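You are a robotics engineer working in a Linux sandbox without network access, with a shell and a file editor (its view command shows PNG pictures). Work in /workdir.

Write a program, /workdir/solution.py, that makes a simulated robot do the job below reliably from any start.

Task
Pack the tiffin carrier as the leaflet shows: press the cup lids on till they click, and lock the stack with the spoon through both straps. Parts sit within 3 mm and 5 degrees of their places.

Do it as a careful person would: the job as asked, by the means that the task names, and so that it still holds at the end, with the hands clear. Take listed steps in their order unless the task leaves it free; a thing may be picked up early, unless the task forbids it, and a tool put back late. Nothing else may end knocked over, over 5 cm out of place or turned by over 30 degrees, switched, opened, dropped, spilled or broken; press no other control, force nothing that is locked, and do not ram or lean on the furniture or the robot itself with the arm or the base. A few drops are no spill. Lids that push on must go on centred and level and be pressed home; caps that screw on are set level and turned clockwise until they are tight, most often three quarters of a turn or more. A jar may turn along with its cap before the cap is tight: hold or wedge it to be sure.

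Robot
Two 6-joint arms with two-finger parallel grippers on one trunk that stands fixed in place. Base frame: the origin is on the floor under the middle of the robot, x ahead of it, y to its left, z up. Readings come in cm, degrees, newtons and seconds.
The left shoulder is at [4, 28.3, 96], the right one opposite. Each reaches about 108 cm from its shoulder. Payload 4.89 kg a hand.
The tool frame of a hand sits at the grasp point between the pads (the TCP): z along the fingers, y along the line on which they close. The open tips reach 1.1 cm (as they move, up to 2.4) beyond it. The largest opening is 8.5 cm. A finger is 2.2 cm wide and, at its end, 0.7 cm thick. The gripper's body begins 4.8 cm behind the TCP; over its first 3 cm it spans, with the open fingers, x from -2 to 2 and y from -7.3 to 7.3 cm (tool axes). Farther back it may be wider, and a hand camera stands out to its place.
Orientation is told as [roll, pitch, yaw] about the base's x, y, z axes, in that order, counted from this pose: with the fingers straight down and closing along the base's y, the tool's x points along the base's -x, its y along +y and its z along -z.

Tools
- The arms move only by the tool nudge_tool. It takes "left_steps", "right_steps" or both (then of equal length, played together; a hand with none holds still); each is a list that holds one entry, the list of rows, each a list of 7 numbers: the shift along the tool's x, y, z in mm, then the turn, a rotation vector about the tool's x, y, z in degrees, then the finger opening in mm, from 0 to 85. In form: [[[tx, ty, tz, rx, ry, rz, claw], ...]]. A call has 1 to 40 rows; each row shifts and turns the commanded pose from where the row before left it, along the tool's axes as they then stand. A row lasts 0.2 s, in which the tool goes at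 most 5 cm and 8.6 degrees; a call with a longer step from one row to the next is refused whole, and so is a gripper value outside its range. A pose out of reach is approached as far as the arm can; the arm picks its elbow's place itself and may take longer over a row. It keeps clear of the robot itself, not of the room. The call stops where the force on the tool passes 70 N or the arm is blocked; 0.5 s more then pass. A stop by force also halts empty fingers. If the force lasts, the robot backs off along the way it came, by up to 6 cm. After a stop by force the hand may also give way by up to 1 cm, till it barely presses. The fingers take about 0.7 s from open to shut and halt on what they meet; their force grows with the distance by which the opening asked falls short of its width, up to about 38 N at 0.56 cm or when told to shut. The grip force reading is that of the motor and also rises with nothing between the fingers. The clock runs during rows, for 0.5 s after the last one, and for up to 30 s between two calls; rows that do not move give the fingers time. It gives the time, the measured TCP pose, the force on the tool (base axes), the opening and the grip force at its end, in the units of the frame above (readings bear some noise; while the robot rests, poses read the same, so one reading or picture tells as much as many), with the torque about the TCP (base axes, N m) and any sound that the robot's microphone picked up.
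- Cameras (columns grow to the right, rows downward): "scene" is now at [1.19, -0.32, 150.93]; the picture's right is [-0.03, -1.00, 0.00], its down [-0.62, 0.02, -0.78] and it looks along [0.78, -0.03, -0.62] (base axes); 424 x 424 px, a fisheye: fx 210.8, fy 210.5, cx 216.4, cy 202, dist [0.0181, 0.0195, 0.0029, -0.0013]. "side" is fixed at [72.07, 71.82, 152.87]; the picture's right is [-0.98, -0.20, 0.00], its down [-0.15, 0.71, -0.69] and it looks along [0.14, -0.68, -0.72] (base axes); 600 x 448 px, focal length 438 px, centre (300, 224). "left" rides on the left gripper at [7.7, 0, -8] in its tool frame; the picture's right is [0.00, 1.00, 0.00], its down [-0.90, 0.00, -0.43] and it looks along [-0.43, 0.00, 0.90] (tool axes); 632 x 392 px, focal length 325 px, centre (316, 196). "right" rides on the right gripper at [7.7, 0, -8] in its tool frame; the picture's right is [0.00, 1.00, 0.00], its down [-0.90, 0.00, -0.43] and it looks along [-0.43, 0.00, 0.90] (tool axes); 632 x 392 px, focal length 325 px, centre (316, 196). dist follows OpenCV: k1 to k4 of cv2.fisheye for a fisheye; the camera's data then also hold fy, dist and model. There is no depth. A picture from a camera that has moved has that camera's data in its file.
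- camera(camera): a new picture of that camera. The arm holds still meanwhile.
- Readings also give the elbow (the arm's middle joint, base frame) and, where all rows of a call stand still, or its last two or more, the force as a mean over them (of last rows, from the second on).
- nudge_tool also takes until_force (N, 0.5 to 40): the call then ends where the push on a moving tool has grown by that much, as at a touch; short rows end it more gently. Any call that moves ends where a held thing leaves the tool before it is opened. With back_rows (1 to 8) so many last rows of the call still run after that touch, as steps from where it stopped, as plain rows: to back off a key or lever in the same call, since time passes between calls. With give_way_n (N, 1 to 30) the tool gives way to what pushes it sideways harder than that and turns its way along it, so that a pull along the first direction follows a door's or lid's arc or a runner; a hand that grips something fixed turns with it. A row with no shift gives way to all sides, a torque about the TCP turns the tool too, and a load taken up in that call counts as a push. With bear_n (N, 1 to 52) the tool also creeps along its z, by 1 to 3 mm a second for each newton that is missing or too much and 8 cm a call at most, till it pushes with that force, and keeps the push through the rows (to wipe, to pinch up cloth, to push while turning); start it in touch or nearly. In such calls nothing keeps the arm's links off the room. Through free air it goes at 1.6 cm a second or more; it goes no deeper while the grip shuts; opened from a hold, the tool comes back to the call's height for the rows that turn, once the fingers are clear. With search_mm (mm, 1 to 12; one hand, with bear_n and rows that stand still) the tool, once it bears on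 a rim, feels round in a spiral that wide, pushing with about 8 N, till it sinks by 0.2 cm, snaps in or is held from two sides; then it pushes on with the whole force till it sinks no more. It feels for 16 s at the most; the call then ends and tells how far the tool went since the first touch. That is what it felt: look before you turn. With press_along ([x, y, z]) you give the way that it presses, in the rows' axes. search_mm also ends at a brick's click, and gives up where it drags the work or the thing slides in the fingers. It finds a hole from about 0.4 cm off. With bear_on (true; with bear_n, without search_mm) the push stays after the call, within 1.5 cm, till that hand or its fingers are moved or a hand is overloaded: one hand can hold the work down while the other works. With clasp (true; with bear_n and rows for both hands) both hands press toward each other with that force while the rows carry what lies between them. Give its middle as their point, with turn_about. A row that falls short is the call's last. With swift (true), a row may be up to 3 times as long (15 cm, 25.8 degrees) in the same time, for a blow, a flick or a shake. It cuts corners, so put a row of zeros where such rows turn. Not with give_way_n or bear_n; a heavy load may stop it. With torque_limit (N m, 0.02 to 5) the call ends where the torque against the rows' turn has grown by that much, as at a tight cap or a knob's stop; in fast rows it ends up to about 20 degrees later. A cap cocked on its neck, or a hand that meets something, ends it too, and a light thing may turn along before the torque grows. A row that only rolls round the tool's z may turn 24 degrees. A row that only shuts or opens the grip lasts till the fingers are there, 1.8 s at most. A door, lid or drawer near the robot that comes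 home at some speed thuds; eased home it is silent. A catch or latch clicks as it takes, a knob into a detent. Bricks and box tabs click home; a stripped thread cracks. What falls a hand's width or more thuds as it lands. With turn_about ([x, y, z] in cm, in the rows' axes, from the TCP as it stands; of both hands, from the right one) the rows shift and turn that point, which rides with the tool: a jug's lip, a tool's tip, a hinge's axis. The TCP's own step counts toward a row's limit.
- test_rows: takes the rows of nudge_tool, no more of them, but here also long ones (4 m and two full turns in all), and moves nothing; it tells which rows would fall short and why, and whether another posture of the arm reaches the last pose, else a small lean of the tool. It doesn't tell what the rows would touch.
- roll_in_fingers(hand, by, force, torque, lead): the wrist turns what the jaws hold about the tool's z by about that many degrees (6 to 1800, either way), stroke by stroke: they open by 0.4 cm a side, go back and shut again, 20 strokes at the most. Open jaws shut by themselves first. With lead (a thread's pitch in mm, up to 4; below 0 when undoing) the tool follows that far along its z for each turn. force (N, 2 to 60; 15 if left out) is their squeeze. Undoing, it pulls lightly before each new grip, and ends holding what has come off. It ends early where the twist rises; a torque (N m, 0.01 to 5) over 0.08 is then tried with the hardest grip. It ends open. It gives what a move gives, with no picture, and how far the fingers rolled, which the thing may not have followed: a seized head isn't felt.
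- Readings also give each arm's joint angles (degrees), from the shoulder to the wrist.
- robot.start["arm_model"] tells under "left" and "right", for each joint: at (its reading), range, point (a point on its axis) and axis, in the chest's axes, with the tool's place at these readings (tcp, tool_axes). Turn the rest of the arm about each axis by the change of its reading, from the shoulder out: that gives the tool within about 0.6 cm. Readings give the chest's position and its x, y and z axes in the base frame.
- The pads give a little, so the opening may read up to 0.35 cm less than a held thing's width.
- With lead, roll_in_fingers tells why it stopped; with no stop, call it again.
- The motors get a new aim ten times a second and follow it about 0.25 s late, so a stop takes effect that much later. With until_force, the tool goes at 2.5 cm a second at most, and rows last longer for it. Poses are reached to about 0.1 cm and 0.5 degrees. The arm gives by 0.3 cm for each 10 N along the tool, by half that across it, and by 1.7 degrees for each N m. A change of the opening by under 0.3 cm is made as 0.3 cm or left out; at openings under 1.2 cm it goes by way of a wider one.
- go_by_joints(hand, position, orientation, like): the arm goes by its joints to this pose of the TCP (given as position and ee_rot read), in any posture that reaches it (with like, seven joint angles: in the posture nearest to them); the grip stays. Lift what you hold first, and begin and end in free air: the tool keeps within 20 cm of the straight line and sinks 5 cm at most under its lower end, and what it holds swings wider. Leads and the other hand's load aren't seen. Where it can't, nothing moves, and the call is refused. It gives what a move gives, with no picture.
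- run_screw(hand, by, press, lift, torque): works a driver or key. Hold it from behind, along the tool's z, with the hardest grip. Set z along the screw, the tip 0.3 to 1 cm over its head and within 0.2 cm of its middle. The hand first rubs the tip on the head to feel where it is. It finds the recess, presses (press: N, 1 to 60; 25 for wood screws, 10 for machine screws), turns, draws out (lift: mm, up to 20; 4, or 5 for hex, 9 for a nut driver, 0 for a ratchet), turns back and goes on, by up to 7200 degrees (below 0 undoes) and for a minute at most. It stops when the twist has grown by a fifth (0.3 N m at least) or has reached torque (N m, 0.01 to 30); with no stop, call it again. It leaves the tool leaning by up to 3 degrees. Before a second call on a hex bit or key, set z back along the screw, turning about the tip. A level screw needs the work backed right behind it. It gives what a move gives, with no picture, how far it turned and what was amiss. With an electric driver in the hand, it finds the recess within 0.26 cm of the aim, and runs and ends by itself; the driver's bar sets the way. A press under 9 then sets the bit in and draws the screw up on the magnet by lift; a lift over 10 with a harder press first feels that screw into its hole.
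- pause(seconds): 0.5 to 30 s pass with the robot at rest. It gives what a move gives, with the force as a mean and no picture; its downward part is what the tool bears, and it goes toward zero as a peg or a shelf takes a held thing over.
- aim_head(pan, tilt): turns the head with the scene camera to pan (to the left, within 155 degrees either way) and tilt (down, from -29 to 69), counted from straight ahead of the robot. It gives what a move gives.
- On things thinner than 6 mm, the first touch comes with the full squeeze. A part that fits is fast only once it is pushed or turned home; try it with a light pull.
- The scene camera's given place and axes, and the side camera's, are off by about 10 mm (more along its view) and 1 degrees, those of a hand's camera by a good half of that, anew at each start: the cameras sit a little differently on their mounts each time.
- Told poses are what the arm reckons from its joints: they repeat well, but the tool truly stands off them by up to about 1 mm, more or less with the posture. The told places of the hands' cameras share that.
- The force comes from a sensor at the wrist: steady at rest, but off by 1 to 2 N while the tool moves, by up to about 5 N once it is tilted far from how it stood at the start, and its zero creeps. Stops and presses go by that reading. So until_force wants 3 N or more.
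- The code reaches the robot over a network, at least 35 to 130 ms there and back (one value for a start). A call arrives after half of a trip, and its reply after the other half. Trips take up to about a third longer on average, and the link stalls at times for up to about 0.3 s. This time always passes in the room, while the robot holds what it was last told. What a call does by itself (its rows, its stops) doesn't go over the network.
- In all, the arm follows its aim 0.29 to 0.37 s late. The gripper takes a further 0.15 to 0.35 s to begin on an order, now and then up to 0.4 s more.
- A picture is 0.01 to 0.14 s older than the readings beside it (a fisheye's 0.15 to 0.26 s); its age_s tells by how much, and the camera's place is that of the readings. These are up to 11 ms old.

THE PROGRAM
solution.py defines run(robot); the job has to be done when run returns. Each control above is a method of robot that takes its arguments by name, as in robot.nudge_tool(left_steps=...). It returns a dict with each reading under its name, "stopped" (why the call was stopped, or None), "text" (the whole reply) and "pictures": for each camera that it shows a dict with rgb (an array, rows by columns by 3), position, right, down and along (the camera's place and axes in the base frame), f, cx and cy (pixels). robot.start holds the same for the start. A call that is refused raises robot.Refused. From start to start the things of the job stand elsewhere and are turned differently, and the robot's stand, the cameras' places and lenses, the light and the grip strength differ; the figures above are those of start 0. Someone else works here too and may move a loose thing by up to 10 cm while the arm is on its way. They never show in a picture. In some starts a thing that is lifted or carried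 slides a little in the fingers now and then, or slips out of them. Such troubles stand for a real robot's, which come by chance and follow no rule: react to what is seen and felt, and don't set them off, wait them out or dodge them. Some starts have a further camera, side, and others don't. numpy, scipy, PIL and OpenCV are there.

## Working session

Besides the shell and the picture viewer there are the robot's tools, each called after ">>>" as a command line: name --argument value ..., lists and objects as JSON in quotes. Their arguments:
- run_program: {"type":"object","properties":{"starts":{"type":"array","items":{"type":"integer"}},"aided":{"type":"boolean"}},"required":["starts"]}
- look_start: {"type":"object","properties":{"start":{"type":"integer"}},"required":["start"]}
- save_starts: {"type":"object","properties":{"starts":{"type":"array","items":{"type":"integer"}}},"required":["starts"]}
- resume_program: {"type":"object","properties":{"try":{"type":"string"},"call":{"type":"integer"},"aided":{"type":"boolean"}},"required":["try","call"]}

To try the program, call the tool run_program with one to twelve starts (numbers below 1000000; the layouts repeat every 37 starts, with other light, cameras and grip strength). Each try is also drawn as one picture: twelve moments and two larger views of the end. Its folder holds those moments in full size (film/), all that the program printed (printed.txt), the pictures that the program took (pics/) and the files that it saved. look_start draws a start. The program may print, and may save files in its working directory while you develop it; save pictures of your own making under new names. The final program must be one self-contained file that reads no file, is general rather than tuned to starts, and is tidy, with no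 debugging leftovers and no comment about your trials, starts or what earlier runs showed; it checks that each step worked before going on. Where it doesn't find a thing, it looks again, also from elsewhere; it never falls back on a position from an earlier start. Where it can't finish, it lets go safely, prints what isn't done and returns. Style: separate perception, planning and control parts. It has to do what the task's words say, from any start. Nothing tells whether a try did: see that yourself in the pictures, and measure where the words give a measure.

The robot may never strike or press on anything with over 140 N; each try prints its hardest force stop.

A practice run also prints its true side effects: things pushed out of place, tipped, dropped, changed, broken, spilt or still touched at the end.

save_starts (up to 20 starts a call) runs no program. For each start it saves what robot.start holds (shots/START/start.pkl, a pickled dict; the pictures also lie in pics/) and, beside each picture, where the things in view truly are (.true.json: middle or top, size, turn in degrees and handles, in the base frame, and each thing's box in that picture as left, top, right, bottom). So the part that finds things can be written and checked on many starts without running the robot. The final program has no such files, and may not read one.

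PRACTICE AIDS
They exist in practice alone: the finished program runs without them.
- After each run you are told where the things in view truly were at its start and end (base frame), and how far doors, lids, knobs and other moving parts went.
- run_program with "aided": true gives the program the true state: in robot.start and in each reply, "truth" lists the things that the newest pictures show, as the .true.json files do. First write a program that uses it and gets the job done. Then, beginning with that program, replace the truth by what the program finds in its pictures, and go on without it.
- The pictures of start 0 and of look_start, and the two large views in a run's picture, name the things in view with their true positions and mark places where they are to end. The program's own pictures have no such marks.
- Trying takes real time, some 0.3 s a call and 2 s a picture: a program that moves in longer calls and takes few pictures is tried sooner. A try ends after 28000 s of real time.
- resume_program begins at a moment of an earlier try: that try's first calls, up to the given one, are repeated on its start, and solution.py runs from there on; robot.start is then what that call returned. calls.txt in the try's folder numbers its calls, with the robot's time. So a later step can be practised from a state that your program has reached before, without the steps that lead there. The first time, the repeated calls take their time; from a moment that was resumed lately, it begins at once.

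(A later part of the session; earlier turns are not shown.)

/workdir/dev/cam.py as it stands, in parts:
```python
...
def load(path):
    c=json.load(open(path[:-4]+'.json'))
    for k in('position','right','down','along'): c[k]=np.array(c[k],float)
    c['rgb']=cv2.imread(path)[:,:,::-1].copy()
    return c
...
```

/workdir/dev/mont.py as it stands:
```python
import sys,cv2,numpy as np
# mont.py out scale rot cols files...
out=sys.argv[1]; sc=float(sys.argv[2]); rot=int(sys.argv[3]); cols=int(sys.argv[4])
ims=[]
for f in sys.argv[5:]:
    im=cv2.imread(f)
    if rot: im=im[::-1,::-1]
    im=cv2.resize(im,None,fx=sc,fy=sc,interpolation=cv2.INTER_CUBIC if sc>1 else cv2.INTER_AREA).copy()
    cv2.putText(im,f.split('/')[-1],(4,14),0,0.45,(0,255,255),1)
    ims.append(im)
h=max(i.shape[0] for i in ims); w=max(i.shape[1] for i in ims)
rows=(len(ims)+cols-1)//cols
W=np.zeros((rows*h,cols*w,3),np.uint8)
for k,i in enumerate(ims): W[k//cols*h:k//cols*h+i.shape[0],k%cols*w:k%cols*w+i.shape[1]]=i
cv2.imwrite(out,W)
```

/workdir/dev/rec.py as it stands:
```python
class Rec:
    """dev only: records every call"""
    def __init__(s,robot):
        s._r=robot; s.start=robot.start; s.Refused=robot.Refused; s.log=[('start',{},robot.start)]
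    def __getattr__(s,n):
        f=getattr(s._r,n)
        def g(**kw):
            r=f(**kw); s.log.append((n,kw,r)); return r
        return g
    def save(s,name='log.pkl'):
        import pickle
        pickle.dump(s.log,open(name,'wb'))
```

View /workdir/pics/m1.png

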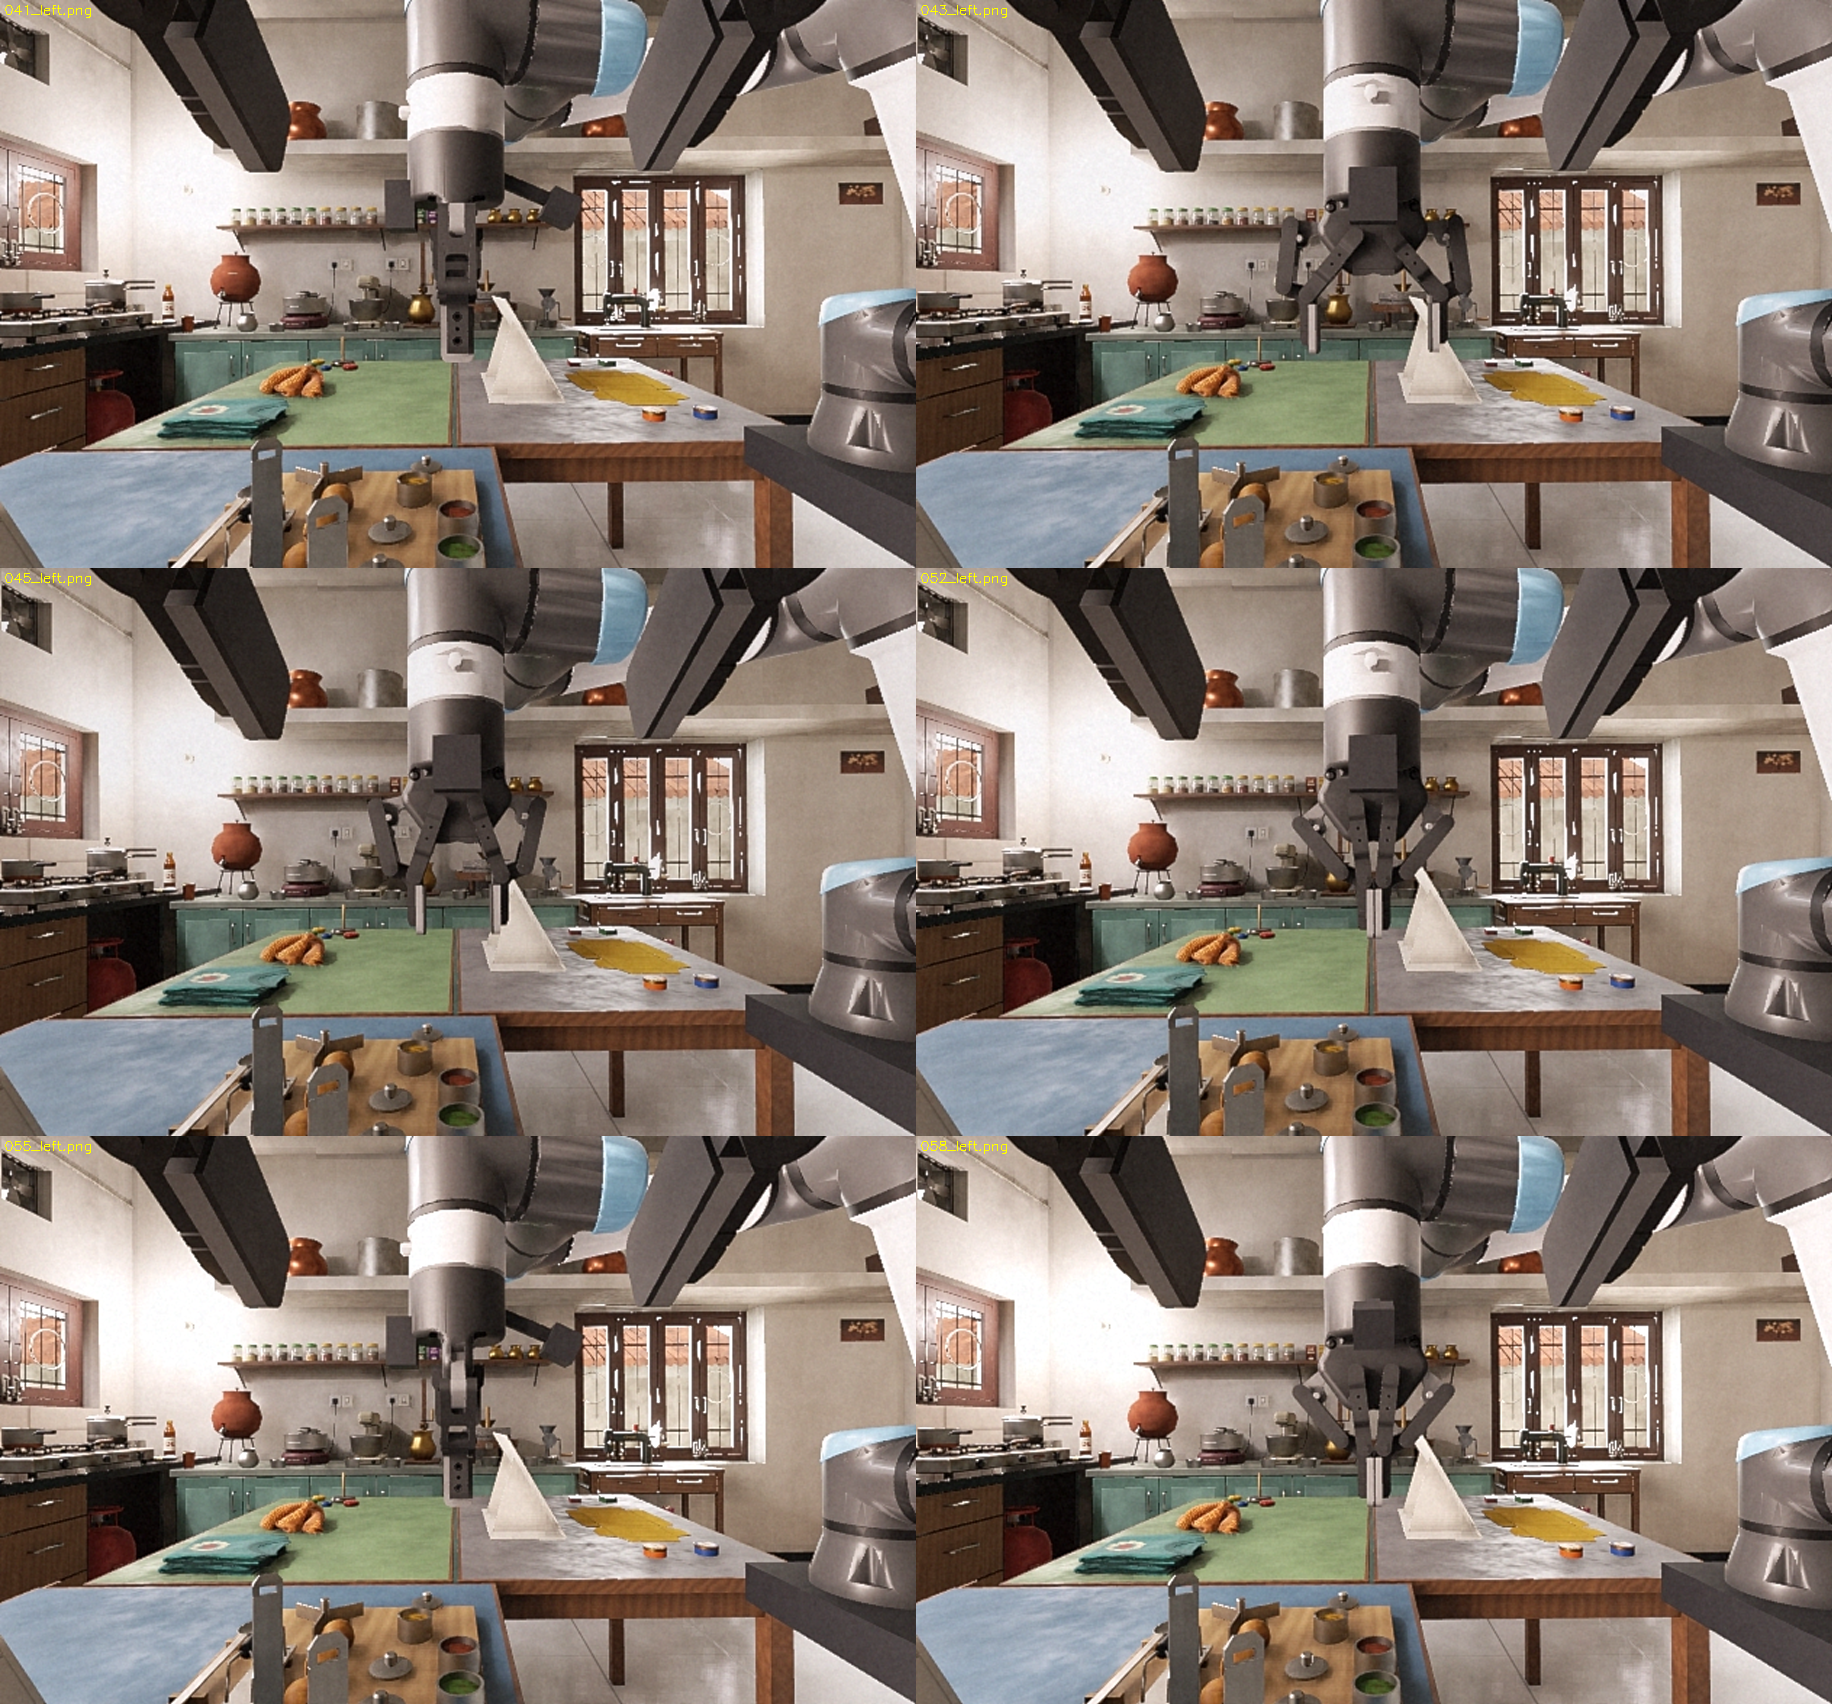

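View /workdir/pics/m2.png

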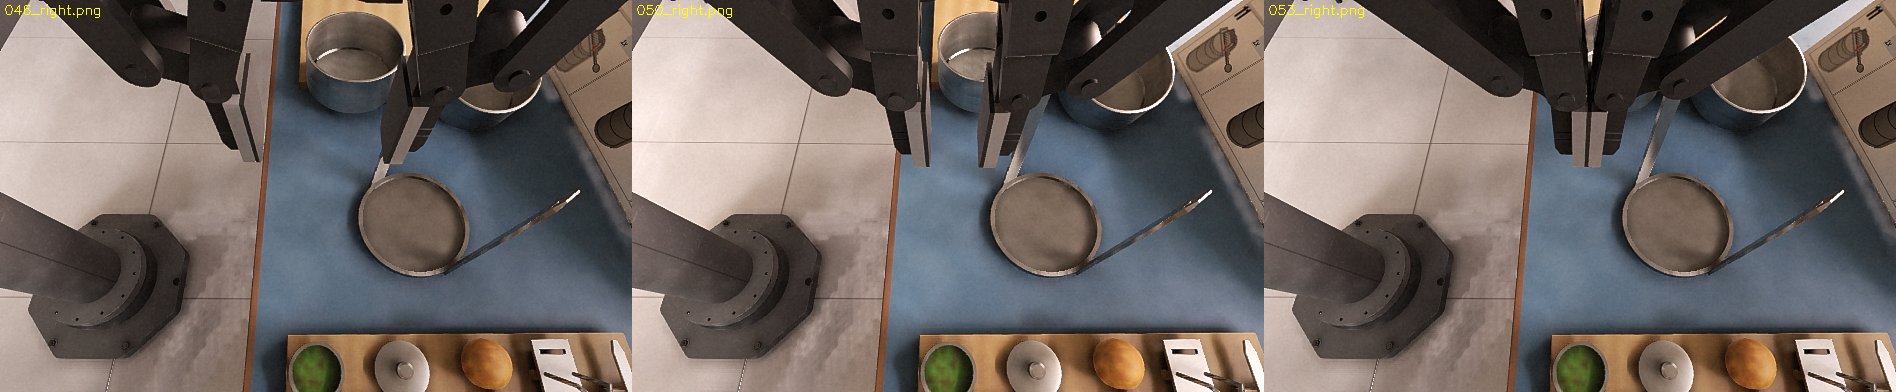

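```bash
cd /workdir; cat > dev/lib1.py <<'EOF'
import numpy as np, cv2, pickle, time
from scipy.spatial.transform import Rotation as Rot
DOWN=np.diag([-1.,1.,-1.])
UP=np.array([0.,0.,1.])
def unit(v): return np.asarray(v,float)/np.linalg.norm(v)
def turn(axis,deg): return Rot.from_rotvec(unit(axis)*deg,degrees=True).as_matrix()
def pose(p=(0,0,0),R=np.eye(3)):
    T=np.eye(4);T[:3,:3]=R;T[:3,3]=p;return T
def inv(T): return pose(-T[:3,:3].T@T[:3,3],T[:3,:3].T)
def rpy(r,p,y): return Rot.from_euler('xyz',[r,p,y],degrees=True).as_matrix()@DOWN
def tool(p,yaw=0,pitch=0,roll=0): return pose(p,rpy(roll,pitch,yaw))
def rpy_of(T): return Rot.from_matrix(T[:3,:3]@DOWN).as_euler('xyz',degrees=True)
def shifted(T,d): return pose(T[:3,3]+d,T[:3,:3])
def heading(a): return np.array([np.cos(np.radians(a)),np.sin(np.radians(a)),0])
MOUNT=pose([7.7,0,-8],np.array([[0,1,0],[-.9027,0,-.4303],[-.4303,0,.9027]]).T)
def ik(side,T):
    s=1 if side=='right' else -1
    z=T[:3,2]; W=T[:3,3]-24.2*z-np.array([6,-42*s,96.])
    q1=np.arctan2(W[1],W[0])-s*np.arcsin(13.4/np.hypot(W[0],W[1]))
    n=np.array([-np.sin(q1),np.cos(q1),0]); a=unit(np.cross(z,n))
    P=W-10*a-s*13.4*n
    q6=np.degrees(np.arctan2(T[:3,1]@a,-T[:3,0]@a))
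    return np.linalg.norm(P),q6
class Arm:
    def __init__(s,robot,side):
        s.r=robot;s.side=side;s.take(robot.start);s.cmd=s.T.copy();s.claw=s.width*10 if s.width<8.4 else 85.
    def take(s,r):
        s.last=r;h=s.side
        s.T=pose(r[h+'_position'],rpy(*r[h+'_ee_rot']));s.F=np.array(r.get(h+'_mean force',r[h+'_wrist_force']));s.width=r[h+'_gripper_width']
    def rows(s,A,B,step,tstep=8.):
        d=B[:3,3]-A[:3,3]
        ya,yb=ik(s.side,A)[1],ik(s.side,B)[1]
        rv=Rot.from_matrix(A[:3,:3].T@B[:3,:3]).as_rotvec(degrees=True)
        spin=-(yb-ya)
        if abs(spin)<90: spin=0
        rest=Rot.from_matrix(A[:3,:3].T@B[:3,:3]@turn(UP,-spin)).as_rotvec(degrees=True)
        n=max(1,int(np.ceil(max(np.linalg.norm(d)/step,(abs(spin)+np.linalg.norm(rest))/tstep))))
        out=[];P=A
        for i in range(1,n+1):
            Q=pose(A[:3,3]+d*i/n,A[:3,:3]@Rot.from_rotvec(rest*i/n,degrees=True).as_matrix()@turn(UP,spin*i/n))
            D=inv(P)@Q;P=Q
            out.append([*map(float,D[:3,3]*10),*map(float,Rot.from_matrix(D[:3,:3]).as_rotvec(degrees=True)),float(s.claw)])
        return out
    def send(s,rows,**kw):
        for i in range(0,len(rows),40):
            s.take(s.r.nudge_tool(**{s.side+'_steps':[rows[i:i+40]]},**kw))
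            if s.last['stopped']: break
    def show(s,tag):
        r=s.last;h=s.side
        extra={k:v for k,v in r.items() if not k.startswith(('left_','right_','chest','head')) and k not in('text','pictures','truth','time_s','stopped') and 'joints allow' not in k}
        print(f"[{len(s.r.log)-1}] {tag} {h} cmd",np.round(s.cmd[:3,3],2),np.round(rpy_of(s.cmd),1),'at',r[h+'_position'],r[h+'_ee_rot'],'F',s.F,'M',r[h+'_torque'],'w',s.width,r[h+'_grip_force'],r['stopped'] or '',extra or '')
    def go(s,*Ts,claw=None,step=4.5,still=0,**kw):
        if claw is not None:s.claw=claw
        rows=[];A=s.cmd
        for B in Ts: rows+=s.rows(A,B,step);A=B
        rows+=[[0,0,0,0,0,0,float(s.claw)]]*still
        s.send(rows,**kw); s.cmd=A; s.show('go')
        if s.last['stopped'] or kw or np.linalg.norm(s.T[:3,3]-A[:3,3])>0.5: s.cmd=s.T.copy()
    def grip(s,claw):
        s.claw=claw; s.send([[0,0,0,0,0,0,float(claw)]]); s.show('grip')
    def still(s,n=3):
        s.send([[0,0,0,0,0,0,float(s.claw)]]*n); s.show('still')
    def pic(s): return s.r.camera(camera=s.side)['pictures'][s.side]
def looking(target,dist,yaw,off=25.5):
    """tool pose whose camera is dist from target, off degrees from straight down"""
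    R=rpy(0,25.5-off,yaw); C=R@MOUNT[:3,:3]
    return pose(np.array(target)-C[:,2]*dist-R@MOUNT[:3,3],R)
EOF
python3 - <<'EOF'
import sys,pickle; sys.path.insert(0,'/workdir/dev')
from lib1 import *
log=pickle.load(open('/workdir/runs/007_start6/log.pkl','rb'))
for n,kw,r in log[-25:]:
    if 'right_position' in r:
        for h in('left','right'):
            T=pose(r[h+'_position'],rpy(*r[h+'_ee_rot'])); d,q6=ik(h,T)
            print(h,r[h+'_joint angles'],round(np.degrees(np.arccos((d*d-42.5**2-39.2**2)/(2*42.5*39.2))),1),round(q6,1))
EOF
```

```text
left [19.5, 12.1, 0.0, 91.9, 103.9, 89.8, 19.9] 92.0 -19.8
right [13.6, 29.0, 0.0, 74.2, 103.2, 90.2, 13.6] 74.2 13.6
left [19.5, 12.1, 0.0, 92.0, 103.9, 89.7, 19.8] 92.0 -19.8
right [13.5, 28.9, 0.0, 74.4, 103.3, 90.0, 13.5] 74.3 13.5
left [19.5, 12.1, 0.0, 91.9, 103.9, 89.7, 19.8] 91.9 -19.8
right [3.2, 23.4, 0.0, 82.7, 106.1, 89.9, 3.2] 82.7 3.2
left [19.5, 12.1, 0.0, 91.9, 103.9, 89.8, 19.8] 92.0 -19.8
right [15.3, 23.7, 0.0, 82.2, 105.9, 90.1, 15.4] 82.2 15.3
left [-7.1, 16.7, 0.0, 97.1, 99.4, 26.3, -106.0] 97.1 105.9
right [15.3, 23.7, 0.0, 82.2, 105.9, 90.0, 15.3] 82.2 15.3
left [-7.1, 16.7, 0.0, 97.1, 99.6, 26.3, -105.8] 97.2 105.8
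right [15.3, 23.7, 0.0, 82.1, 105.8, 89.9, -74.6] 82.1 -74.6
left [-7.1, 16.7, 0.0, 97.1, 99.6, 26.3, -105.8] 97.2 105.8
right [15.3, 23.7, 0.0, 82.1, 105.8, 89.9, -74.6] 82.1 -74.5
left [-7.1, 16.7, 0.0, 97.1, 99.6, 26.3, -105.8] 97.2 105.8
right [15.3, 23.7, 0.0, 82.1, 105.8, 89.9, -74.6] 82.1 -74.5
left [-7.1, 16.7, 0.0, 97.1, 99.6, 26.3, -105.8] 97.2 105.8
right [15.3, 23.7, 0.0, 82.1, 105.8, 89.9, -74.6] 82.1 -74.5
left [-7.1, 16.7, 0.0, 97.1, 99.6, 26.3, -105.8] 97.2 105.8
right [15.3, 23.7, 0.0, 82.3, 106.0, 90.0, 15.1] 82.3 15.1
left [-7.1, 16.7, 0.0, 97.1, 99.6, 26.3, -105.8] 97.2 105.8
right [15.3, 23.7, 0.0, 82.2, 105.9, 90.0, 105.3] 82.2 105.3
```

```bash
cd /workdir; sed -i 's/spin=-(yb-ya)/spin=yb-ya/' dev/lib1.py; cat dev/lib1.py dev/rec.py > solution.py; cat >> solution.py <<'EOF'
def run(robot):
    robot=Rec(robot)
    T={}
    for t in robot.start['truth']: T.setdefault(t['name'],[]).append(t)
    sp=np.array(T['locking spoon'][0]['centre']); yaw=T['locking spoon'][0]['yaw']+90
    Rt=turn(UP,yaw)
    RB=sp+Rt@[-14.3,-4.4,-1.1]; LB=sp+Rt@[-14.3,57,-1.1]; FR=np.array(T['tiffin frame'][0]['centre'])
    R=Arm(robot,'right');L=Arm(robot,'left')
    def view(a,target,d,y,off):
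        for k in range(12):
            V=looking(np.array(target),d,y+yaw,off)
            r,q=ik(a.side,V)
            if r<80: break
            b=np.array([6,-42 if a.side=='right' else 42,0]); u=(b-V[:3,3])*[1,1,0]; target=target+unit(u)*2
        if abs(q)>170 or r>80: return
        a.go(V,still=1); a.pic()
    for a,B in((R,RB),(L,LB)):
        home=a.cmd.copy()
        view(a,B,45,0,20); view(a,B,36,-80,5); view(a,B,36,-150,15); view(a,B+Rt@[4,0,0],34,0,25); view(a,B,36,80,5); view(a,B,36,150,15)
        view(a,B+Rt@[-6,0,0],26,30,10); view(a,B+Rt@[8,0,0],26,-30,25)
        a.go(shifted(a.cmd,[0,0,12]))
        view(a,FR-[0,0,4],36,0,25); view(a,FR-[0,0,4],36,70 if a is R else -70,25)
        a.go(shifted(home,[0,0,5]))
    robot.save()
EOF
```

```text
(no output)
```

>>> run_program --starts '[6,0,7,22]' --aided true

```text
start 6: the program ran to its end; ended at 71 s after 44 calls; force stops 0; side effects: none; picture: runs/008_start6/film.png
truly, at the start (base frame, cm): tiffin frame middle [75.9, -6.5, 83.2], turned -54.0 degrees; deep tiffin tin middle [69.5, 13.8, 78.6], turned 151.0 degrees; tiffin cover middle [65.5, 41.8, 76.6], turned -159.0 degrees; flatbread tin middle [83.3, 42.0, 77.4], turned -164.0 degrees; relish cup middle [64.9, -21.5, 77.1], turned 91.0 degrees; tiffin divider middle [83.9, -41.1, 77.4], turned 1.0 degrees; fried dumpling middle [79.8, -20.8, 77.4], turned 91.0 degrees; relish cup middle [65.0, -29.3, 77.1], turned 91.0 degrees; deep tiffin tin middle [85.6, 11.8, 78.3], turned -179.0 degrees; fried dumpling middle [79.9, -27.6, 77.4], turned 131.0 degrees; tiffin handle middle [86.5, -26.2, 79.1], turned -89.0 degrees; relish cup middle [70.7, -38.1, 77.1], turned 33.0 degrees; fried dumpling middle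 [80.0, -34.4, 77.4], turned 171.0 degrees; locking spoon middle [92.3, -29.6, 76.7], turned -89.0 degrees; relish cup lid middle [72.6, -21.4, 76.7], turned 91.0 degrees; relish cup lid middle [72.7, -29.2, 76.7], turned 91.0 degrees
truly, at the end (base frame, cm): tiffin frame middle [75.9, -6.5, 83.2], turned -54.0 degrees; deep tiffin tin middle [69.5, 13.8, 78.6], turned 151.0 degrees; tiffin cover middle [65.5, 41.8, 76.6], turned -159.0 degrees; flatbread tin middle [83.3, 42.0, 77.4], turned -164.0 degrees; relish cup middle [64.9, -21.5, 77.1], turned 91.0 degrees; tiffin divider middle [83.9, -41.1, 77.4], turned 1.0 degrees; fried dumpling middle [79.8, -20.8, 77.4], turned 91.0 degrees; relish cup middle [65.0, -29.3, 77.1], turned 91.0 degrees; deep tiffin tin middle [85.6, 11.8, 78.3], turned -179.0 degrees; fried dumpling middle [79.9, -27.6, 77.4], turned 131.0 degrees; tiffin handle middle [86.5, -26.2, 79.1], turned -89.0 degrees; relish cup middle [70.7, -38.1, 77.1], turned 33.0 degrees; fried dumpling middle [80.0, -34.4, 77.4], turned 171.0 degrees; locking spoon middle [92.3, -29.6, 76.7], turned -89.0 degrees; relish cup lid middle [72.6, -21.4, 76.7], turned 91.0 degrees; relish cup lid middle [72.7, -29.2, 76.7], turned 91.0 degrees
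.04, -0.01, -0.01] w 8.53 0.1  
[17] go right cmd [ 83.15 -32.48 103.1 ] [ -0.    0.5 -29. ] at [83.19, -32.53, 103.2] [0.0, 0.4, -28.8] F [ 0.2  0.  -0.1] M [0.0, 0.03, -0.01] w 8.53 0.0  
[18] go right cmd [ 68.32  -6.63 103.76] [-0.   0.5  1. ] at [68.31, -6.67, 103.78] [-0.1, 0.2, 1.2] F [ 0.1 -0.2  0. ] M [0.02, 0.0, 0.01] w 8.53 0.0  
[20] go right cmd [ 73.43 -13.66 103.76] [ 0.   0.5 71. ] at [73.46, -13.7, 103.79] [0.0, 0.4, 70.9] F [0.3 0.2 0.2] M [-0.05, 0.04, 0.0] w 8.53 0.1  
[22] go right cmd [ 53.64 -35.38 109.1 ] [0. 0. 0.] at [53.63, -35.42, 109.06] [-0.1, -0.5, 0.0] F [-0.2  0.1  0.4] M [-0.01, -0.01, 0.01] w 8.53 0.0  
[23] go left cmd [ 68.53  26.99 109.19] [-0.   5.5  1. ] at [68.52, 27.05, 109.17] [0.0, 5.5, 1.1] F [ 0.5 -0.5  0.1] M [0.08, 0.07, 0.03] w 8.53 0.0  
[25] go left cmd [ 77.25  25.88 101.27] [  0.   20.5 -79. ] at [77.29, 25.86, 101.3] [-0.1, 20.6, -78.9] F [0.2 0.3 1. ] M [-0.11, -0.03, 0.04] w 8.53 0.0  
[27] go left cmd [ 79.75  28.79 101.11] [   0.    10.5 -149. ] at [79.74, 28.76, 101.12] [-0.1, 10.6, -148.9] F [-0.4 -0.4  0.4] M [0.06, -0.07, 0.01] w 8.53 0.0  
[29] go left cmd [74.28 27.09 98.35] [-0.   0.5  1. ] at [74.25, 27.07, 98.33] [0.0, 0.7, 1.2] F [ 0.7 -0.2  0.2] M [0.06, 0.1, -0.02] w 8.53 0.1  
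[31] go left cmd [ 77.21  28.41 101.27] [ 0.  20.5 81. ] at [77.22, 28.39, 101.29] [0.3, 20.4, 81.2] F [ 0.4 -0.9 -0.4] M [0.11, 0.07, -0.05] w 8.53 0.1  
[33] go left cmd [ 79.8   25.59 101.11] [  0.   10.5 151. ] at [79.81, 25.59, 101.15] [0.0, 10.7, 150.9] F [-0.2 -0.5 -0.3] M [0.09, -0.04, 0.04] w 8.53 0.1  
[35] go left cmd [71.67 27.44 91.44] [ 0.  15.5 31. ] at [71.63, 27.41, 91.51] [-0.2, 15.6, 31.1] F [ 1.3 -0.4  0.1] M [0.08, 0.16, -0.01] w 8.53 0.2  
[37] go left cmd [82.07 28.91 91.1 ] [ -0.    0.5 -29. ] at [82.08, 28.89, 91.14] [0.0, 0.5, -29.0] F [ 0.1 -0.8 -0.1] M [0.1, 0.02, 0.0] w 8.53 0.0  
[39] go left cmd [ 82.07  28.91 103.1 ] [ -0.    0.5 -29. ] at [82.07, 28.9, 103.08] [0.0, 0.5, -28.9] F [ 0.2 -0.2 -0.4] M [0.03, 0.01, 0.0] w 8.53 0.1  
[40] go left cmd [ 68.32  -6.63 103.76] [-0.   0.5  1. ] at [68.32, -6.69, 103.76] [0.1, 0.5, 1.0] F [0.5 0.  0.3] M [0.01, 0.05, -0.01] w 8.53 0.0  
[42] go left cmd [ 73.18   0.57 103.76] [ -0.    0.5 -69. ] at [73.22, 0.49, 103.77] [-0.2, 0.4, -68.8] F [ 0.1 -0.5  0.6] M [0.07, -0.01, -0.01] w 8.53 0.1  
[44] go left cmd [ 55.1   10.27 108.81] [-0.2  0.2  0.3] at [55.16, 10.28, 108.8] [-0.1, 0.1, 0.5] F [ 0.2 -0.8  0.1] M [0.13, 0.02, 0.01] w 8.53 0.0

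start 0: the program ran to its end; ended at 74 s after 44 calls; force stops 0; side effects: none; picture: runs/008_start0/film.png
truly, at the start (base frame, cm): tiffin frame middle [86.4, -4.1, 83.2], turned 8.0 degrees; deep tiffin tin middle [80.3, 12.1, 78.6], turned -97.0 degrees; tiffin cover middle [81.2, 34.8, 76.6], turned -106.0 degrees; flatbread tin middle [98.2, 36.1, 77.4], turned -106.0 degrees; relish cup middle [76.0, -21.5, 77.1], turned 90.0 degrees; tiffin divider middle [94.4, -46.2, 77.4], turned 101.0 degrees; fried dumpling middle [90.9, -21.0, 77.4], turned 90.0 degrees; relish cup middle [76.0, -29.3, 77.1], turned 90.0 degrees; deep tiffin tin middle [97.1, 16.7, 78.6], turned 88.0 degrees; fried dumpling middle [87.6, -28.4, 77.4], turned -155.0 degrees; tiffin handle middle [97.5, -26.5, 79.1], turned -90.0 degrees; relish cup middle [76.0, -37.1, 77.1], turned 90.0 degrees; fried dumpling middle [90.9, -34.6, 77.4], turned 170.0 degrees; locking spoon middle [103.3, -30.0, 76.7], turned -90.0 degrees; relish cup lid middle [83.7, -21.5, 76.7], turned 90.0 degrees; relish cup lid middle [80.6, -46.3, 76.7], turned -54.0 degrees
truly, at the end (base frame, cm): tiffin frame middle [86.4, -4.1, 83.2], turned 8.0 degrees; deep tiffin tin middle [80.3, 12.1, 78.6], turned -97.0 degrees; tiffin cover middle [81.2, 34.8, 76.6], turned -106.0 degrees; flatbread tin middle [98.2, 36.1, 77.4], turned -106.0 degrees; relish cup middle [76.0, -21.5, 77.1], turned 90.0 degrees; tiffin divider middle [94.4, -46.2, 77.4], turned 101.0 degrees; fried dumpling middle [90.9, -21.0, 77.4], turned 90.0 degrees; relish cup middle [76.0, -29.3, 77.1], turned 90.0 degrees; deep tiffin tin middle [97.1, 16.7, 78.6], turned 88.0 degrees; fried dumpling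 middle [87.6, -28.4, 77.4], turned -155.0 degrees; tiffin handle middle [97.5, -26.5, 79.1], turned -90.0 degrees; relish cup middle [76.0, -37.1, 77.1], turned 90.0 degrees; fried dumpling middle [90.9, -34.6, 77.4], turned 170.0 degrees; locking spoon middle [103.3, -30.0, 76.7], turned -90.0 degrees; relish cup lid middle [83.7, -21.5, 76.7], turned 90.0 degrees; relish cup lid middle [80.6, -46.3, 76.7], turned -54.0 degrees
 F [ 1.1 -0.6  0.2] M [0.09, 0.15, 0.03] w 8.52 0.2  
[18] go right cmd [ 78.82  -4.1  103.76] [0.  0.5 0. ] at [78.83, -4.11, 103.79] [-0.1, 0.4, -0.1] F [ 0.5 -0.6  0.8] M [0.08, 0.07, 0.0] w 8.52 0.0  
[20] go right cmd [ 83.81 -11.22 103.76] [-0.   0.5 70. ] at [83.86, -11.21, 103.77] [0.1, 0.3, 70.2] F [0.3 0.  0.4] M [0.0, 0.03, 0.0] w 8.52 0.0  
[22] go right cmd [ 53.48 -29.73 112.27] [0. 0. 0.] at [53.5, -29.73, 112.23] [0.0, 0.0, 0.0] F [1.8 0.3 0.5] M [-0.02, 0.25, -0.01] w 8.52 0.1  
[23] go left cmd [ 80.52  27.   109.19] [0.  5.5 0. ] at [80.57, 27.03, 109.1] [0.1, 5.4, 0.0] F [ 0.1 -0.5  0.5] M [0.08, 0.02, -0.01] w 8.52 0.0  
[25] go left cmd [ 85.3   26.5  101.27] [  0.   20.5 -80. ] at [85.27, 26.44, 101.31] [-0.3, 20.6, -80.0] F [-0.2 -0.1  0.1] M [0.05, -0.05, -0.03] w 8.52 0.1  
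[27] go left cmd [ 91.77  28.6  101.11] [   0.    10.5 -150. ] at [91.78, 28.56, 101.07] [0.0, 10.5, -149.9] F [0.2 0.3 0.4] M [-0.03, 0.02, -0.02] w 8.52 0.1  
[29] go left cmd [86.27 27.   98.35] [0.  0.5 0. ] at [86.25, 26.94, 98.36] [0.0, 0.5, 0.0] F [-0.3  0.2 -0.3] M [-0.01, -0.02, 0.0] w 8.52 0.1  
[31] go left cmd [ 89.22  28.26 101.27] [ 0.  20.5 80. ] at [89.17, 28.21, 101.29] [0.0, 20.7, 80.1] F [-0.1  0.   1. ] M [0.01, 0.03, 0.01] w 8.52 0.1  
[33] go left cmd [ 91.77  25.4  101.11] [  0.   10.5 150. ] at [91.77, 25.33, 101.16] [0.1, 10.5, 149.8] F [ 0.2 -0.3 -0.7] M [0.02, 0.02, 0.0] w 8.52 0.2  
[35] go left cmd [83.67 27.39 91.44] [ 0.  15.5 30. ] at [83.68, 27.29, 91.45] [0.0, 15.6, 30.1] F [ 0.6 -0.1  0.8] M [0.03, 0.1, -0.01] w 8.52 0.0  
[37] go left cmd [92.12 28.98 91.1 ] [ -0.    0.5 -30. ] at [92.15, 28.95, 91.13] [0.1, 0.6, -30.0] F [-0.1  0.3  0.5] M [-0.04, -0.01, 0.0] w 8.52 0.0  
[39] go left cmd [ 92.12  28.98 103.1 ] [ -0.    0.5 -30. ] at [92.07, 28.89, 101.47] [0.2, 0.3, -30.0] F [ 0.7 -0.2 -0.4] M [0.04, 0.12, -0.01] w 8.52 0.1  {'left hand out of reach, approached as far as the arm can': 'row 3 (row 3: joint 3 at its end (1 is at the shoulder); short by 1.7 cm and 0.0 degrees)'}
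[40] go left cmd [ 77.13  -3.03 103.76] [0.  0.5 0. ] at [77.04, -3.03, 103.79] [-0.1, 0.5, -0.1] F [ 0.5  0.2 -0.1] M [-0.03, 0.08, 0.0] w 8.52 0.1  
[42] go left cmd [ 80.23   4.81 103.76] [  0.    0.5 -70. ] at [80.19, 4.83, 103.79] [0.0, 0.2, -70.0] F [ 0.6 -0.5 -0.4] M [0.08, 0.11, 0.0] w 8.52 0.1  
[44] go left cmd [ 59.79  20.69 115.91] [0.  0.  0.1] at [59.68, 20.79, 115.96] [-0.1, 0.0, 0.1] F [-0.8  0.8  0.1] M [-0.1, -0.08, 0.0] w 8.52 0.1

start 7: the program ran to its end; ended at 71 s after 44 calls; force stops 0; side effects: none; picture: runs/008_start7/film.png
truly, at the start (base frame, cm): tiffin frame middle [79.2, -4.4, 83.2], turned -62.0 degrees; deep tiffin tin middle [68.9, 16.8, 78.6], turned -158.0 degrees; tiffin cover middle [67.4, 41.5, 76.6], turned 173.0 degrees; flatbread tin middle [87.3, 38.1, 77.4], turned 34.0 degrees; relish cup middle [66.0, -21.5, 77.1], turned 90.0 degrees; tiffin divider middle [84.7, -41.3, 77.4], turned 0.0 degrees; fried dumpling middle [82.0, -25.2, 77.4], turned 14.0 degrees; relish cup middle [64.9, -44.1, 77.1], turned 87.0 degrees; deep tiffin tin middle [85.6, 20.4, 78.6], turned 93.0 degrees; fried dumpling middle [66.7, -30.0, 77.4], turned 33.0 degrees; tiffin handle middle [87.5, -26.5, 79.1], turned -90.0 degrees; relish cup middle [72.0, -40.5, 77.1], turned -61.0 degrees; fried dumpling middle [80.9, -34.6, 77.4], turned 170.0 degrees; locking spoon middle [93.3, -29.9, 76.7], turned -90.0 degrees; relish cup lid middle [75.9, -17.6, 76.3], turned -129.0 degrees; relish cup lid middle [73.7, -29.3, 76.7], turned 90.0 degrees
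truly, at the end (base frame, cm): tiffin frame middle [79.2, -4.4, 83.2], turned -62.0 degrees; deep tiffin tin middle [68.9, 16.8, 78.6], turned -158.0 degrees; tiffin cover middle [67.4, 41.5, 76.6], turned 173.0 degrees; flatbread tin middle [87.3, 38.1, 77.4], turned 34.0 degrees; relish cup middle [66.0, -21.5, 77.1], turned 90.0 degrees; tiffin divider middle [84.7, -41.3, 77.4], turned 0.0 degrees; fried dumpling middle [82.0, -25.2, 77.4], turned 14.0 degrees; relish cup middle [64.9, -44.1, 77.1], turned 87.0 degrees; deep tiffin tin middle [85.6, 20.4, 78.6], turned 93.0 degrees; fried dumpling middle [66.7, -30.0, 77.4], turned 33.0 degrees; tiffin handle middle [87.5, -26.5, 79.1], turned -90.0 degrees; relish cup middle [72.0, -40.5, 77.1], turned -61.0 degrees; fried dumpling middle [80.9, -34.6, 77.4], turned 170.0 degrees; locking spoon middle [93.3, -29.9, 76.7], turned -90.0 degrees; relish cup lid middle [75.9, -17.6, 76.3], turned -129.0 degrees; relish cup lid middle [73.7, -29.3, 76.7], turned 90.0 degrees
0.3] M [-0.06, -0.04, 0.0] w 8.53 0.0  
[17] go right cmd [ 84.1  -32.62 103.1 ] [ -0.    0.5 -30. ] at [84.11, -32.68, 103.04] [0.0, 0.6, -30.1] F [-0.3  0.2 -0.5] M [-0.03, -0.02, 0.0] w 8.53 0.1  
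[18] go right cmd [ 71.62  -4.4  103.76] [0.  0.5 0. ] at [71.6, -4.5, 103.8] [0.2, 0.3, -0.3] F [-0.5 -0.4 -0.2] M [0.05, -0.07, 0.01] w 8.53 0.1  
[20] go right cmd [ 76.61 -11.52 103.76] [-0.   0.5 70. ] at [76.6, -11.6, 103.78] [0.2, 0.4, 69.9] F [-0.8  0.5  0.1] M [-0.08, -0.07, 0.02] w 8.53 0.1  
[22] go right cmd [ 66.56 -38.09 109.34] [-0.1  0.   0.1] at [66.56, -38.15, 109.36] [0.0, -0.2, 0.1] F [-0.4  0.2 -0.2] M [-0.05, -0.02, 0.01] w 8.53 0.0  
[23] go left cmd [ 70.52  27.1  109.19] [0.  5.5 0. ] at [70.48, 27.06, 109.21] [-0.1, 5.5, 0.0] F [ 0.4 -0.1 -0.4] M [0.03, 0.05, 0.0] w 8.53 0.2  
[25] go left cmd [ 79.22  25.84 101.27] [  0.   20.5 -80. ] at [79.24, 25.76, 101.28] [-0.2, 20.4, -80.0] F [ 0.2 -0.2  0.2] M [0.01, 0.0, -0.01] w 8.53 0.0  
[27] go left cmd [ 81.77  28.7  101.11] [   0.    10.5 -150. ] at [81.86, 28.6, 101.1] [-0.1, 10.5, -150.0] F [ 0.1 -0.1  0. ] M [0.0, 0.01, -0.02] w 8.53 0.2  
[29] go left cmd [76.27 27.1  98.35] [0.  0.5 0. ] at [76.35, 26.99, 98.36] [0.0, 0.5, 0.1] F [0.3 0.3 0.1] M [-0.03, 0.05, -0.01] w 8.53 0.0  
[31] go left cmd [ 79.22  28.36 101.27] [ 0.  20.5 80. ] at [79.23, 28.22, 101.37] [-0.2, 20.5, 80.1] F [0.5 0.5 0.2] M [-0.05, 0.06, -0.03] w 8.53 0.0  
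[33] go left cmd [ 81.77  25.5  101.11] [  0.   10.5 150. ] at [81.77, 25.38, 101.1] [-0.1, 10.6, 149.8] F [0.  0.4 0.1] M [-0.05, 0.02, -0.03] w 8.53 0.0  
[35] go left cmd [73.67 27.49 91.44] [ 0.  15.5 30. ] at [73.71, 27.37, 91.47] [0.2, 15.5, 30.2] F [0.6 0.3 0.5] M [0.0, 0.05, 0.01] w 8.53 0.0  
[37] go left cmd [84.1  28.78 91.1 ] [ -0.    0.5 -30. ] at [84.12, 28.64, 91.12] [0.0, 0.5, -30.0] F [ 0.1 -0.1 -0.5] M [0.0, -0.01, -0.01] w 8.53 0.1  
[39] go left cmd [ 84.1   28.78 103.1 ] [ -0.    0.5 -30. ] at [84.09, 28.67, 103.05] [0.1, 0.4, -30.0] F [ 0.1 -0.3 -0.1] M [0.06, 0.02, -0.03] w 8.53 0.1  
[40] go left cmd [ 71.62  -4.4  103.76] [0.  0.5 0. ] at [71.62, -4.56, 103.79] [0.2, 0.4, 0.0] F [0.6 0.4 0.1] M [-0.02, 0.09, -0.01] w 8.53 0.1  
[42] go left cmd [ 76.61   2.72 103.76] [  0.    0.5 -70. ] at [76.63, 2.59, 103.78] [0.1, 0.5, -70.2] F [ 0.2 -0.5  0.1] M [0.07, 0.04, -0.02] w 8.53 0.1  
[44] go left cmd [ 64.39  12.32 105.05] [0.  0.  0.1] at [64.4, 12.24, 105.07] [-0.2, -0.1, 0.0] F [ 0.6  0.1 -0.3] M [-0.01, 0.08, -0.02] w 8.53 0.0

start 22: the program ran to its end; ended at 74 s after 44 calls; force stops 0; side effects: none; picture: runs/008_start22/film.png
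truly, at the start (base frame, cm): tiffin frame middle [92.9, -6.7, 83.2], turned 105.0 degrees; deep tiffin tin middle [75.6, 5.9, 78.6], turned -108.0 degrees; tiffin cover middle [73.4, 34.4, 76.4], turned 109.0 degrees; flatbread tin middle [94.2, 30.0, 77.4], turned -111.0 degrees; relish cup middle [71.2, -49.0, 77.1], turned -179.0 degrees; tiffin divider middle [82.9, -56.3, 76.5], turned 154.0 degrees; fried dumpling middle [76.6, -16.2, 75.9], turned -6.0 degrees; relish cup middle [70.0, -21.9, 76.4], turned 28.0 degrees; deep tiffin tin middle [90.7, 10.9, 78.6], turned 91.0 degrees; fried dumpling middle [69.9, -31.8, 77.4], turned -174.0 degrees; tiffin handle middle [92.5, -31.5, 79.1], turned -90.0 degrees; relish cup middle [71.0, -42.1, 77.1], turned 90.0 degrees; fried dumpling middle [85.9, -39.6, 77.4], turned 170.0 degrees; locking spoon middle [98.3, -34.9, 76.7], turned -90.0 degrees; relish cup lid middle [97.2, -52.5, 76.7], turned -139.0 degrees; relish cup lid middle [78.0, -30.6, 76.7], turned -60.0 degrees
truly, at the end (base frame, cm): tiffin frame middle [92.9, -6.7, 83.2], turned 105.0 degrees; deep tiffin tin middle [75.6, 5.9, 78.6], turned -108.0 degrees; tiffin cover middle [73.4, 34.4, 76.4], turned 109.0 degrees; flatbread tin middle [94.2, 30.0, 77.4], turned -111.0 degrees; relish cup middle [71.2, -49.0, 77.1], turned -179.0 degrees; tiffin divider middle [82.9, -56.3, 76.5], turned 154.0 degrees; fried dumpling middle [76.6, -16.2, 75.9], turned -6.0 degrees; relish cup middle [70.0, -21.9, 76.4], turned 28.0 degrees; deep tiffin tin middle [90.7, 10.9, 78.6], turned 91.0 degrees; fried dumpling middle [69.9, -31.8, 77.4], turned -174.0 degrees; tiffin handle middle [92.5, -31.5, 79.1], turned -90.0 degrees; relish cup middle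 [71.0, -42.1, 77.1], turned 90.0 degrees; fried dumpling middle [85.9, -39.6, 77.4], turned 170.0 degrees; locking spoon middle [98.3, -34.9, 76.7], turned -90.0 degrees; relish cup lid middle [97.2, -52.5, 76.7], turned -139.0 degrees; relish cup lid middle [78.0, -30.6, 76.7], turned -60.0 degrees
.01] w 8.5 0.0  
[17] go right cmd [ 89.1  -37.62 103.1 ] [ -0.    0.5 -30. ] at [89.07, -37.72, 103.07] [0.1, 0.3, -30.0] F [ 0.1  0.2 -0.6] M [-0.05, 0.01, -0.03] w 8.5 0.1  
[18] go right cmd [ 81.67  -8.33 103.76] [0.  0.5 0. ] at [81.64, -8.42, 103.72] [0.1, 0.4, 0.1] F [-0.1 -0.1  0. ] M [0.01, -0.02, 0.02] w 8.5 0.1  
[20] go right cmd [ 84.62 -15.72 103.76] [-0.   0.5 70. ] at [84.63, -15.84, 103.78] [0.2, 0.3, 69.8] F [ 0.   0.1 -0.1] M [-0.01, 0.02, 0.0] w 8.5 0.0  
[22] go right cmd [ 48.96 -38.16 115.74] [-0.2 -0.1  0.1] at [48.93, -38.25, 115.69] [-0.2, -0.2, 0.2] F [-0.2 -0.1  0. ] M [-0.01, -0.01, 0.01] w 8.5 0.1  
[23] go left cmd [ 75.52  22.1  109.19] [0.  5.5 0. ] at [75.52, 22.11, 109.19] [-0.3, 5.4, -0.1] F [-0.6  0.3 -0.2] M [-0.04, -0.09, -0.01] w 8.5 0.1  
[25] go left cmd [ 84.22  20.84 101.27] [  0.   20.5 -80. ] at [84.26, 20.75, 101.31] [-0.2, 20.5, -80.1] F [-0.7 -0.1  0. ] M [-0.02, -0.09, -0.05] w 8.5 0.0  
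[27] go left cmd [ 86.77  23.7  101.11] [   0.    10.5 -150. ] at [86.81, 23.67, 101.14] [0.2, 10.5, -150.0] F [ 0.1 -0.2 -0.1] M [0.01, 0.0, 0.0] w 8.5 0.1  
[29] go left cmd [81.27 22.1  98.35] [0.  0.5 0. ] at [81.25, 22.02, 98.37] [-0.1, 0.5, -0.2] F [-0.1  0.7  0.4] M [-0.08, -0.02, 0.0] w 8.5 0.0  
[31] go left cmd [ 84.22  23.36 101.27] [ 0.  20.5 80. ] at [84.23, 23.27, 101.29] [-0.2, 20.4, 80.0] F [-0.6  1.1  0.8] M [-0.12, -0.07, 0.03] w 8.5 0.0  
[33] go left cmd [ 86.77  20.5  101.11] [  0.   10.5 150. ] at [86.74, 20.4, 101.06] [-0.2, 10.6, 149.9] F [-0.1  0.3  0.2] M [-0.05, -0.01, 0.01] w 8.5 0.2  
[35] go left cmd [78.67 22.49 91.44] [ 0.  15.5 30. ] at [78.68, 22.38, 91.46] [-0.2, 15.3, 29.9] F [-0.4  0.8  0.3] M [-0.1, -0.05, 0.01] w 8.5 0.1  
[37] go left cmd [89.1  23.78 91.1 ] [ -0.    0.5 -30. ] at [89.09, 23.69, 91.14] [0.0, 0.6, -29.9] F [-0.4 -0.2  0.3] M [0.01, -0.07, -0.02] w 8.5 0.2  
[39] go left cmd [ 89.1   23.78 103.1 ] [ -0.    0.5 -30. ] at [89.1, 23.68, 103.11] [0.0, 0.5, -29.9] F [-0.5  0.2 -0.5] M [-0.03, -0.08, -0.01] w 8.5 0.0  
[40] go left cmd [ 76.8   -1.47 103.76] [0.  0.5 0. ] at [76.79, -1.59, 103.74] [-0.1, 0.4, 0.1] F [-0.1  0.   0.4] M [-0.01, -0.03, -0.01] w 8.5 0.1  
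[42] go left cmd [ 81.34   4.84 103.76] [  0.    0.5 -70. ] at [81.37, 4.8, 103.74] [0.0, 0.5, -70.1] F [-0.4  0.   0. ] M [-0.01, -0.08, -0.01] w 8.5 0.0  
[44] go left cmd [ 55.31   8.94 115.85] [ 0.  -0.1  0. ] at [55.27, 8.87, 115.77] [0.0, -0.4, -0.1] F [-0.7  0.1 -0.2] M [-0.02, -0.07, -0.02] w 8.5 0.2
```

```bash
ls /workdir/runs
```

```text
002_start1
004_start0
005_start6
006_start6
007_start6
008_start0
008_start22
008_start6
008_start7
```

```bash
cd /workdir; P=runs/008_start22/pics; python3 dev/mont.py pics/m1.png 1 1 3 $(ls $P/*_right.png | tail -n +2) $(ls $P/*_left.png | sed -n '2p;3p;5p;8p;11p')
```

```text
(no output)
```

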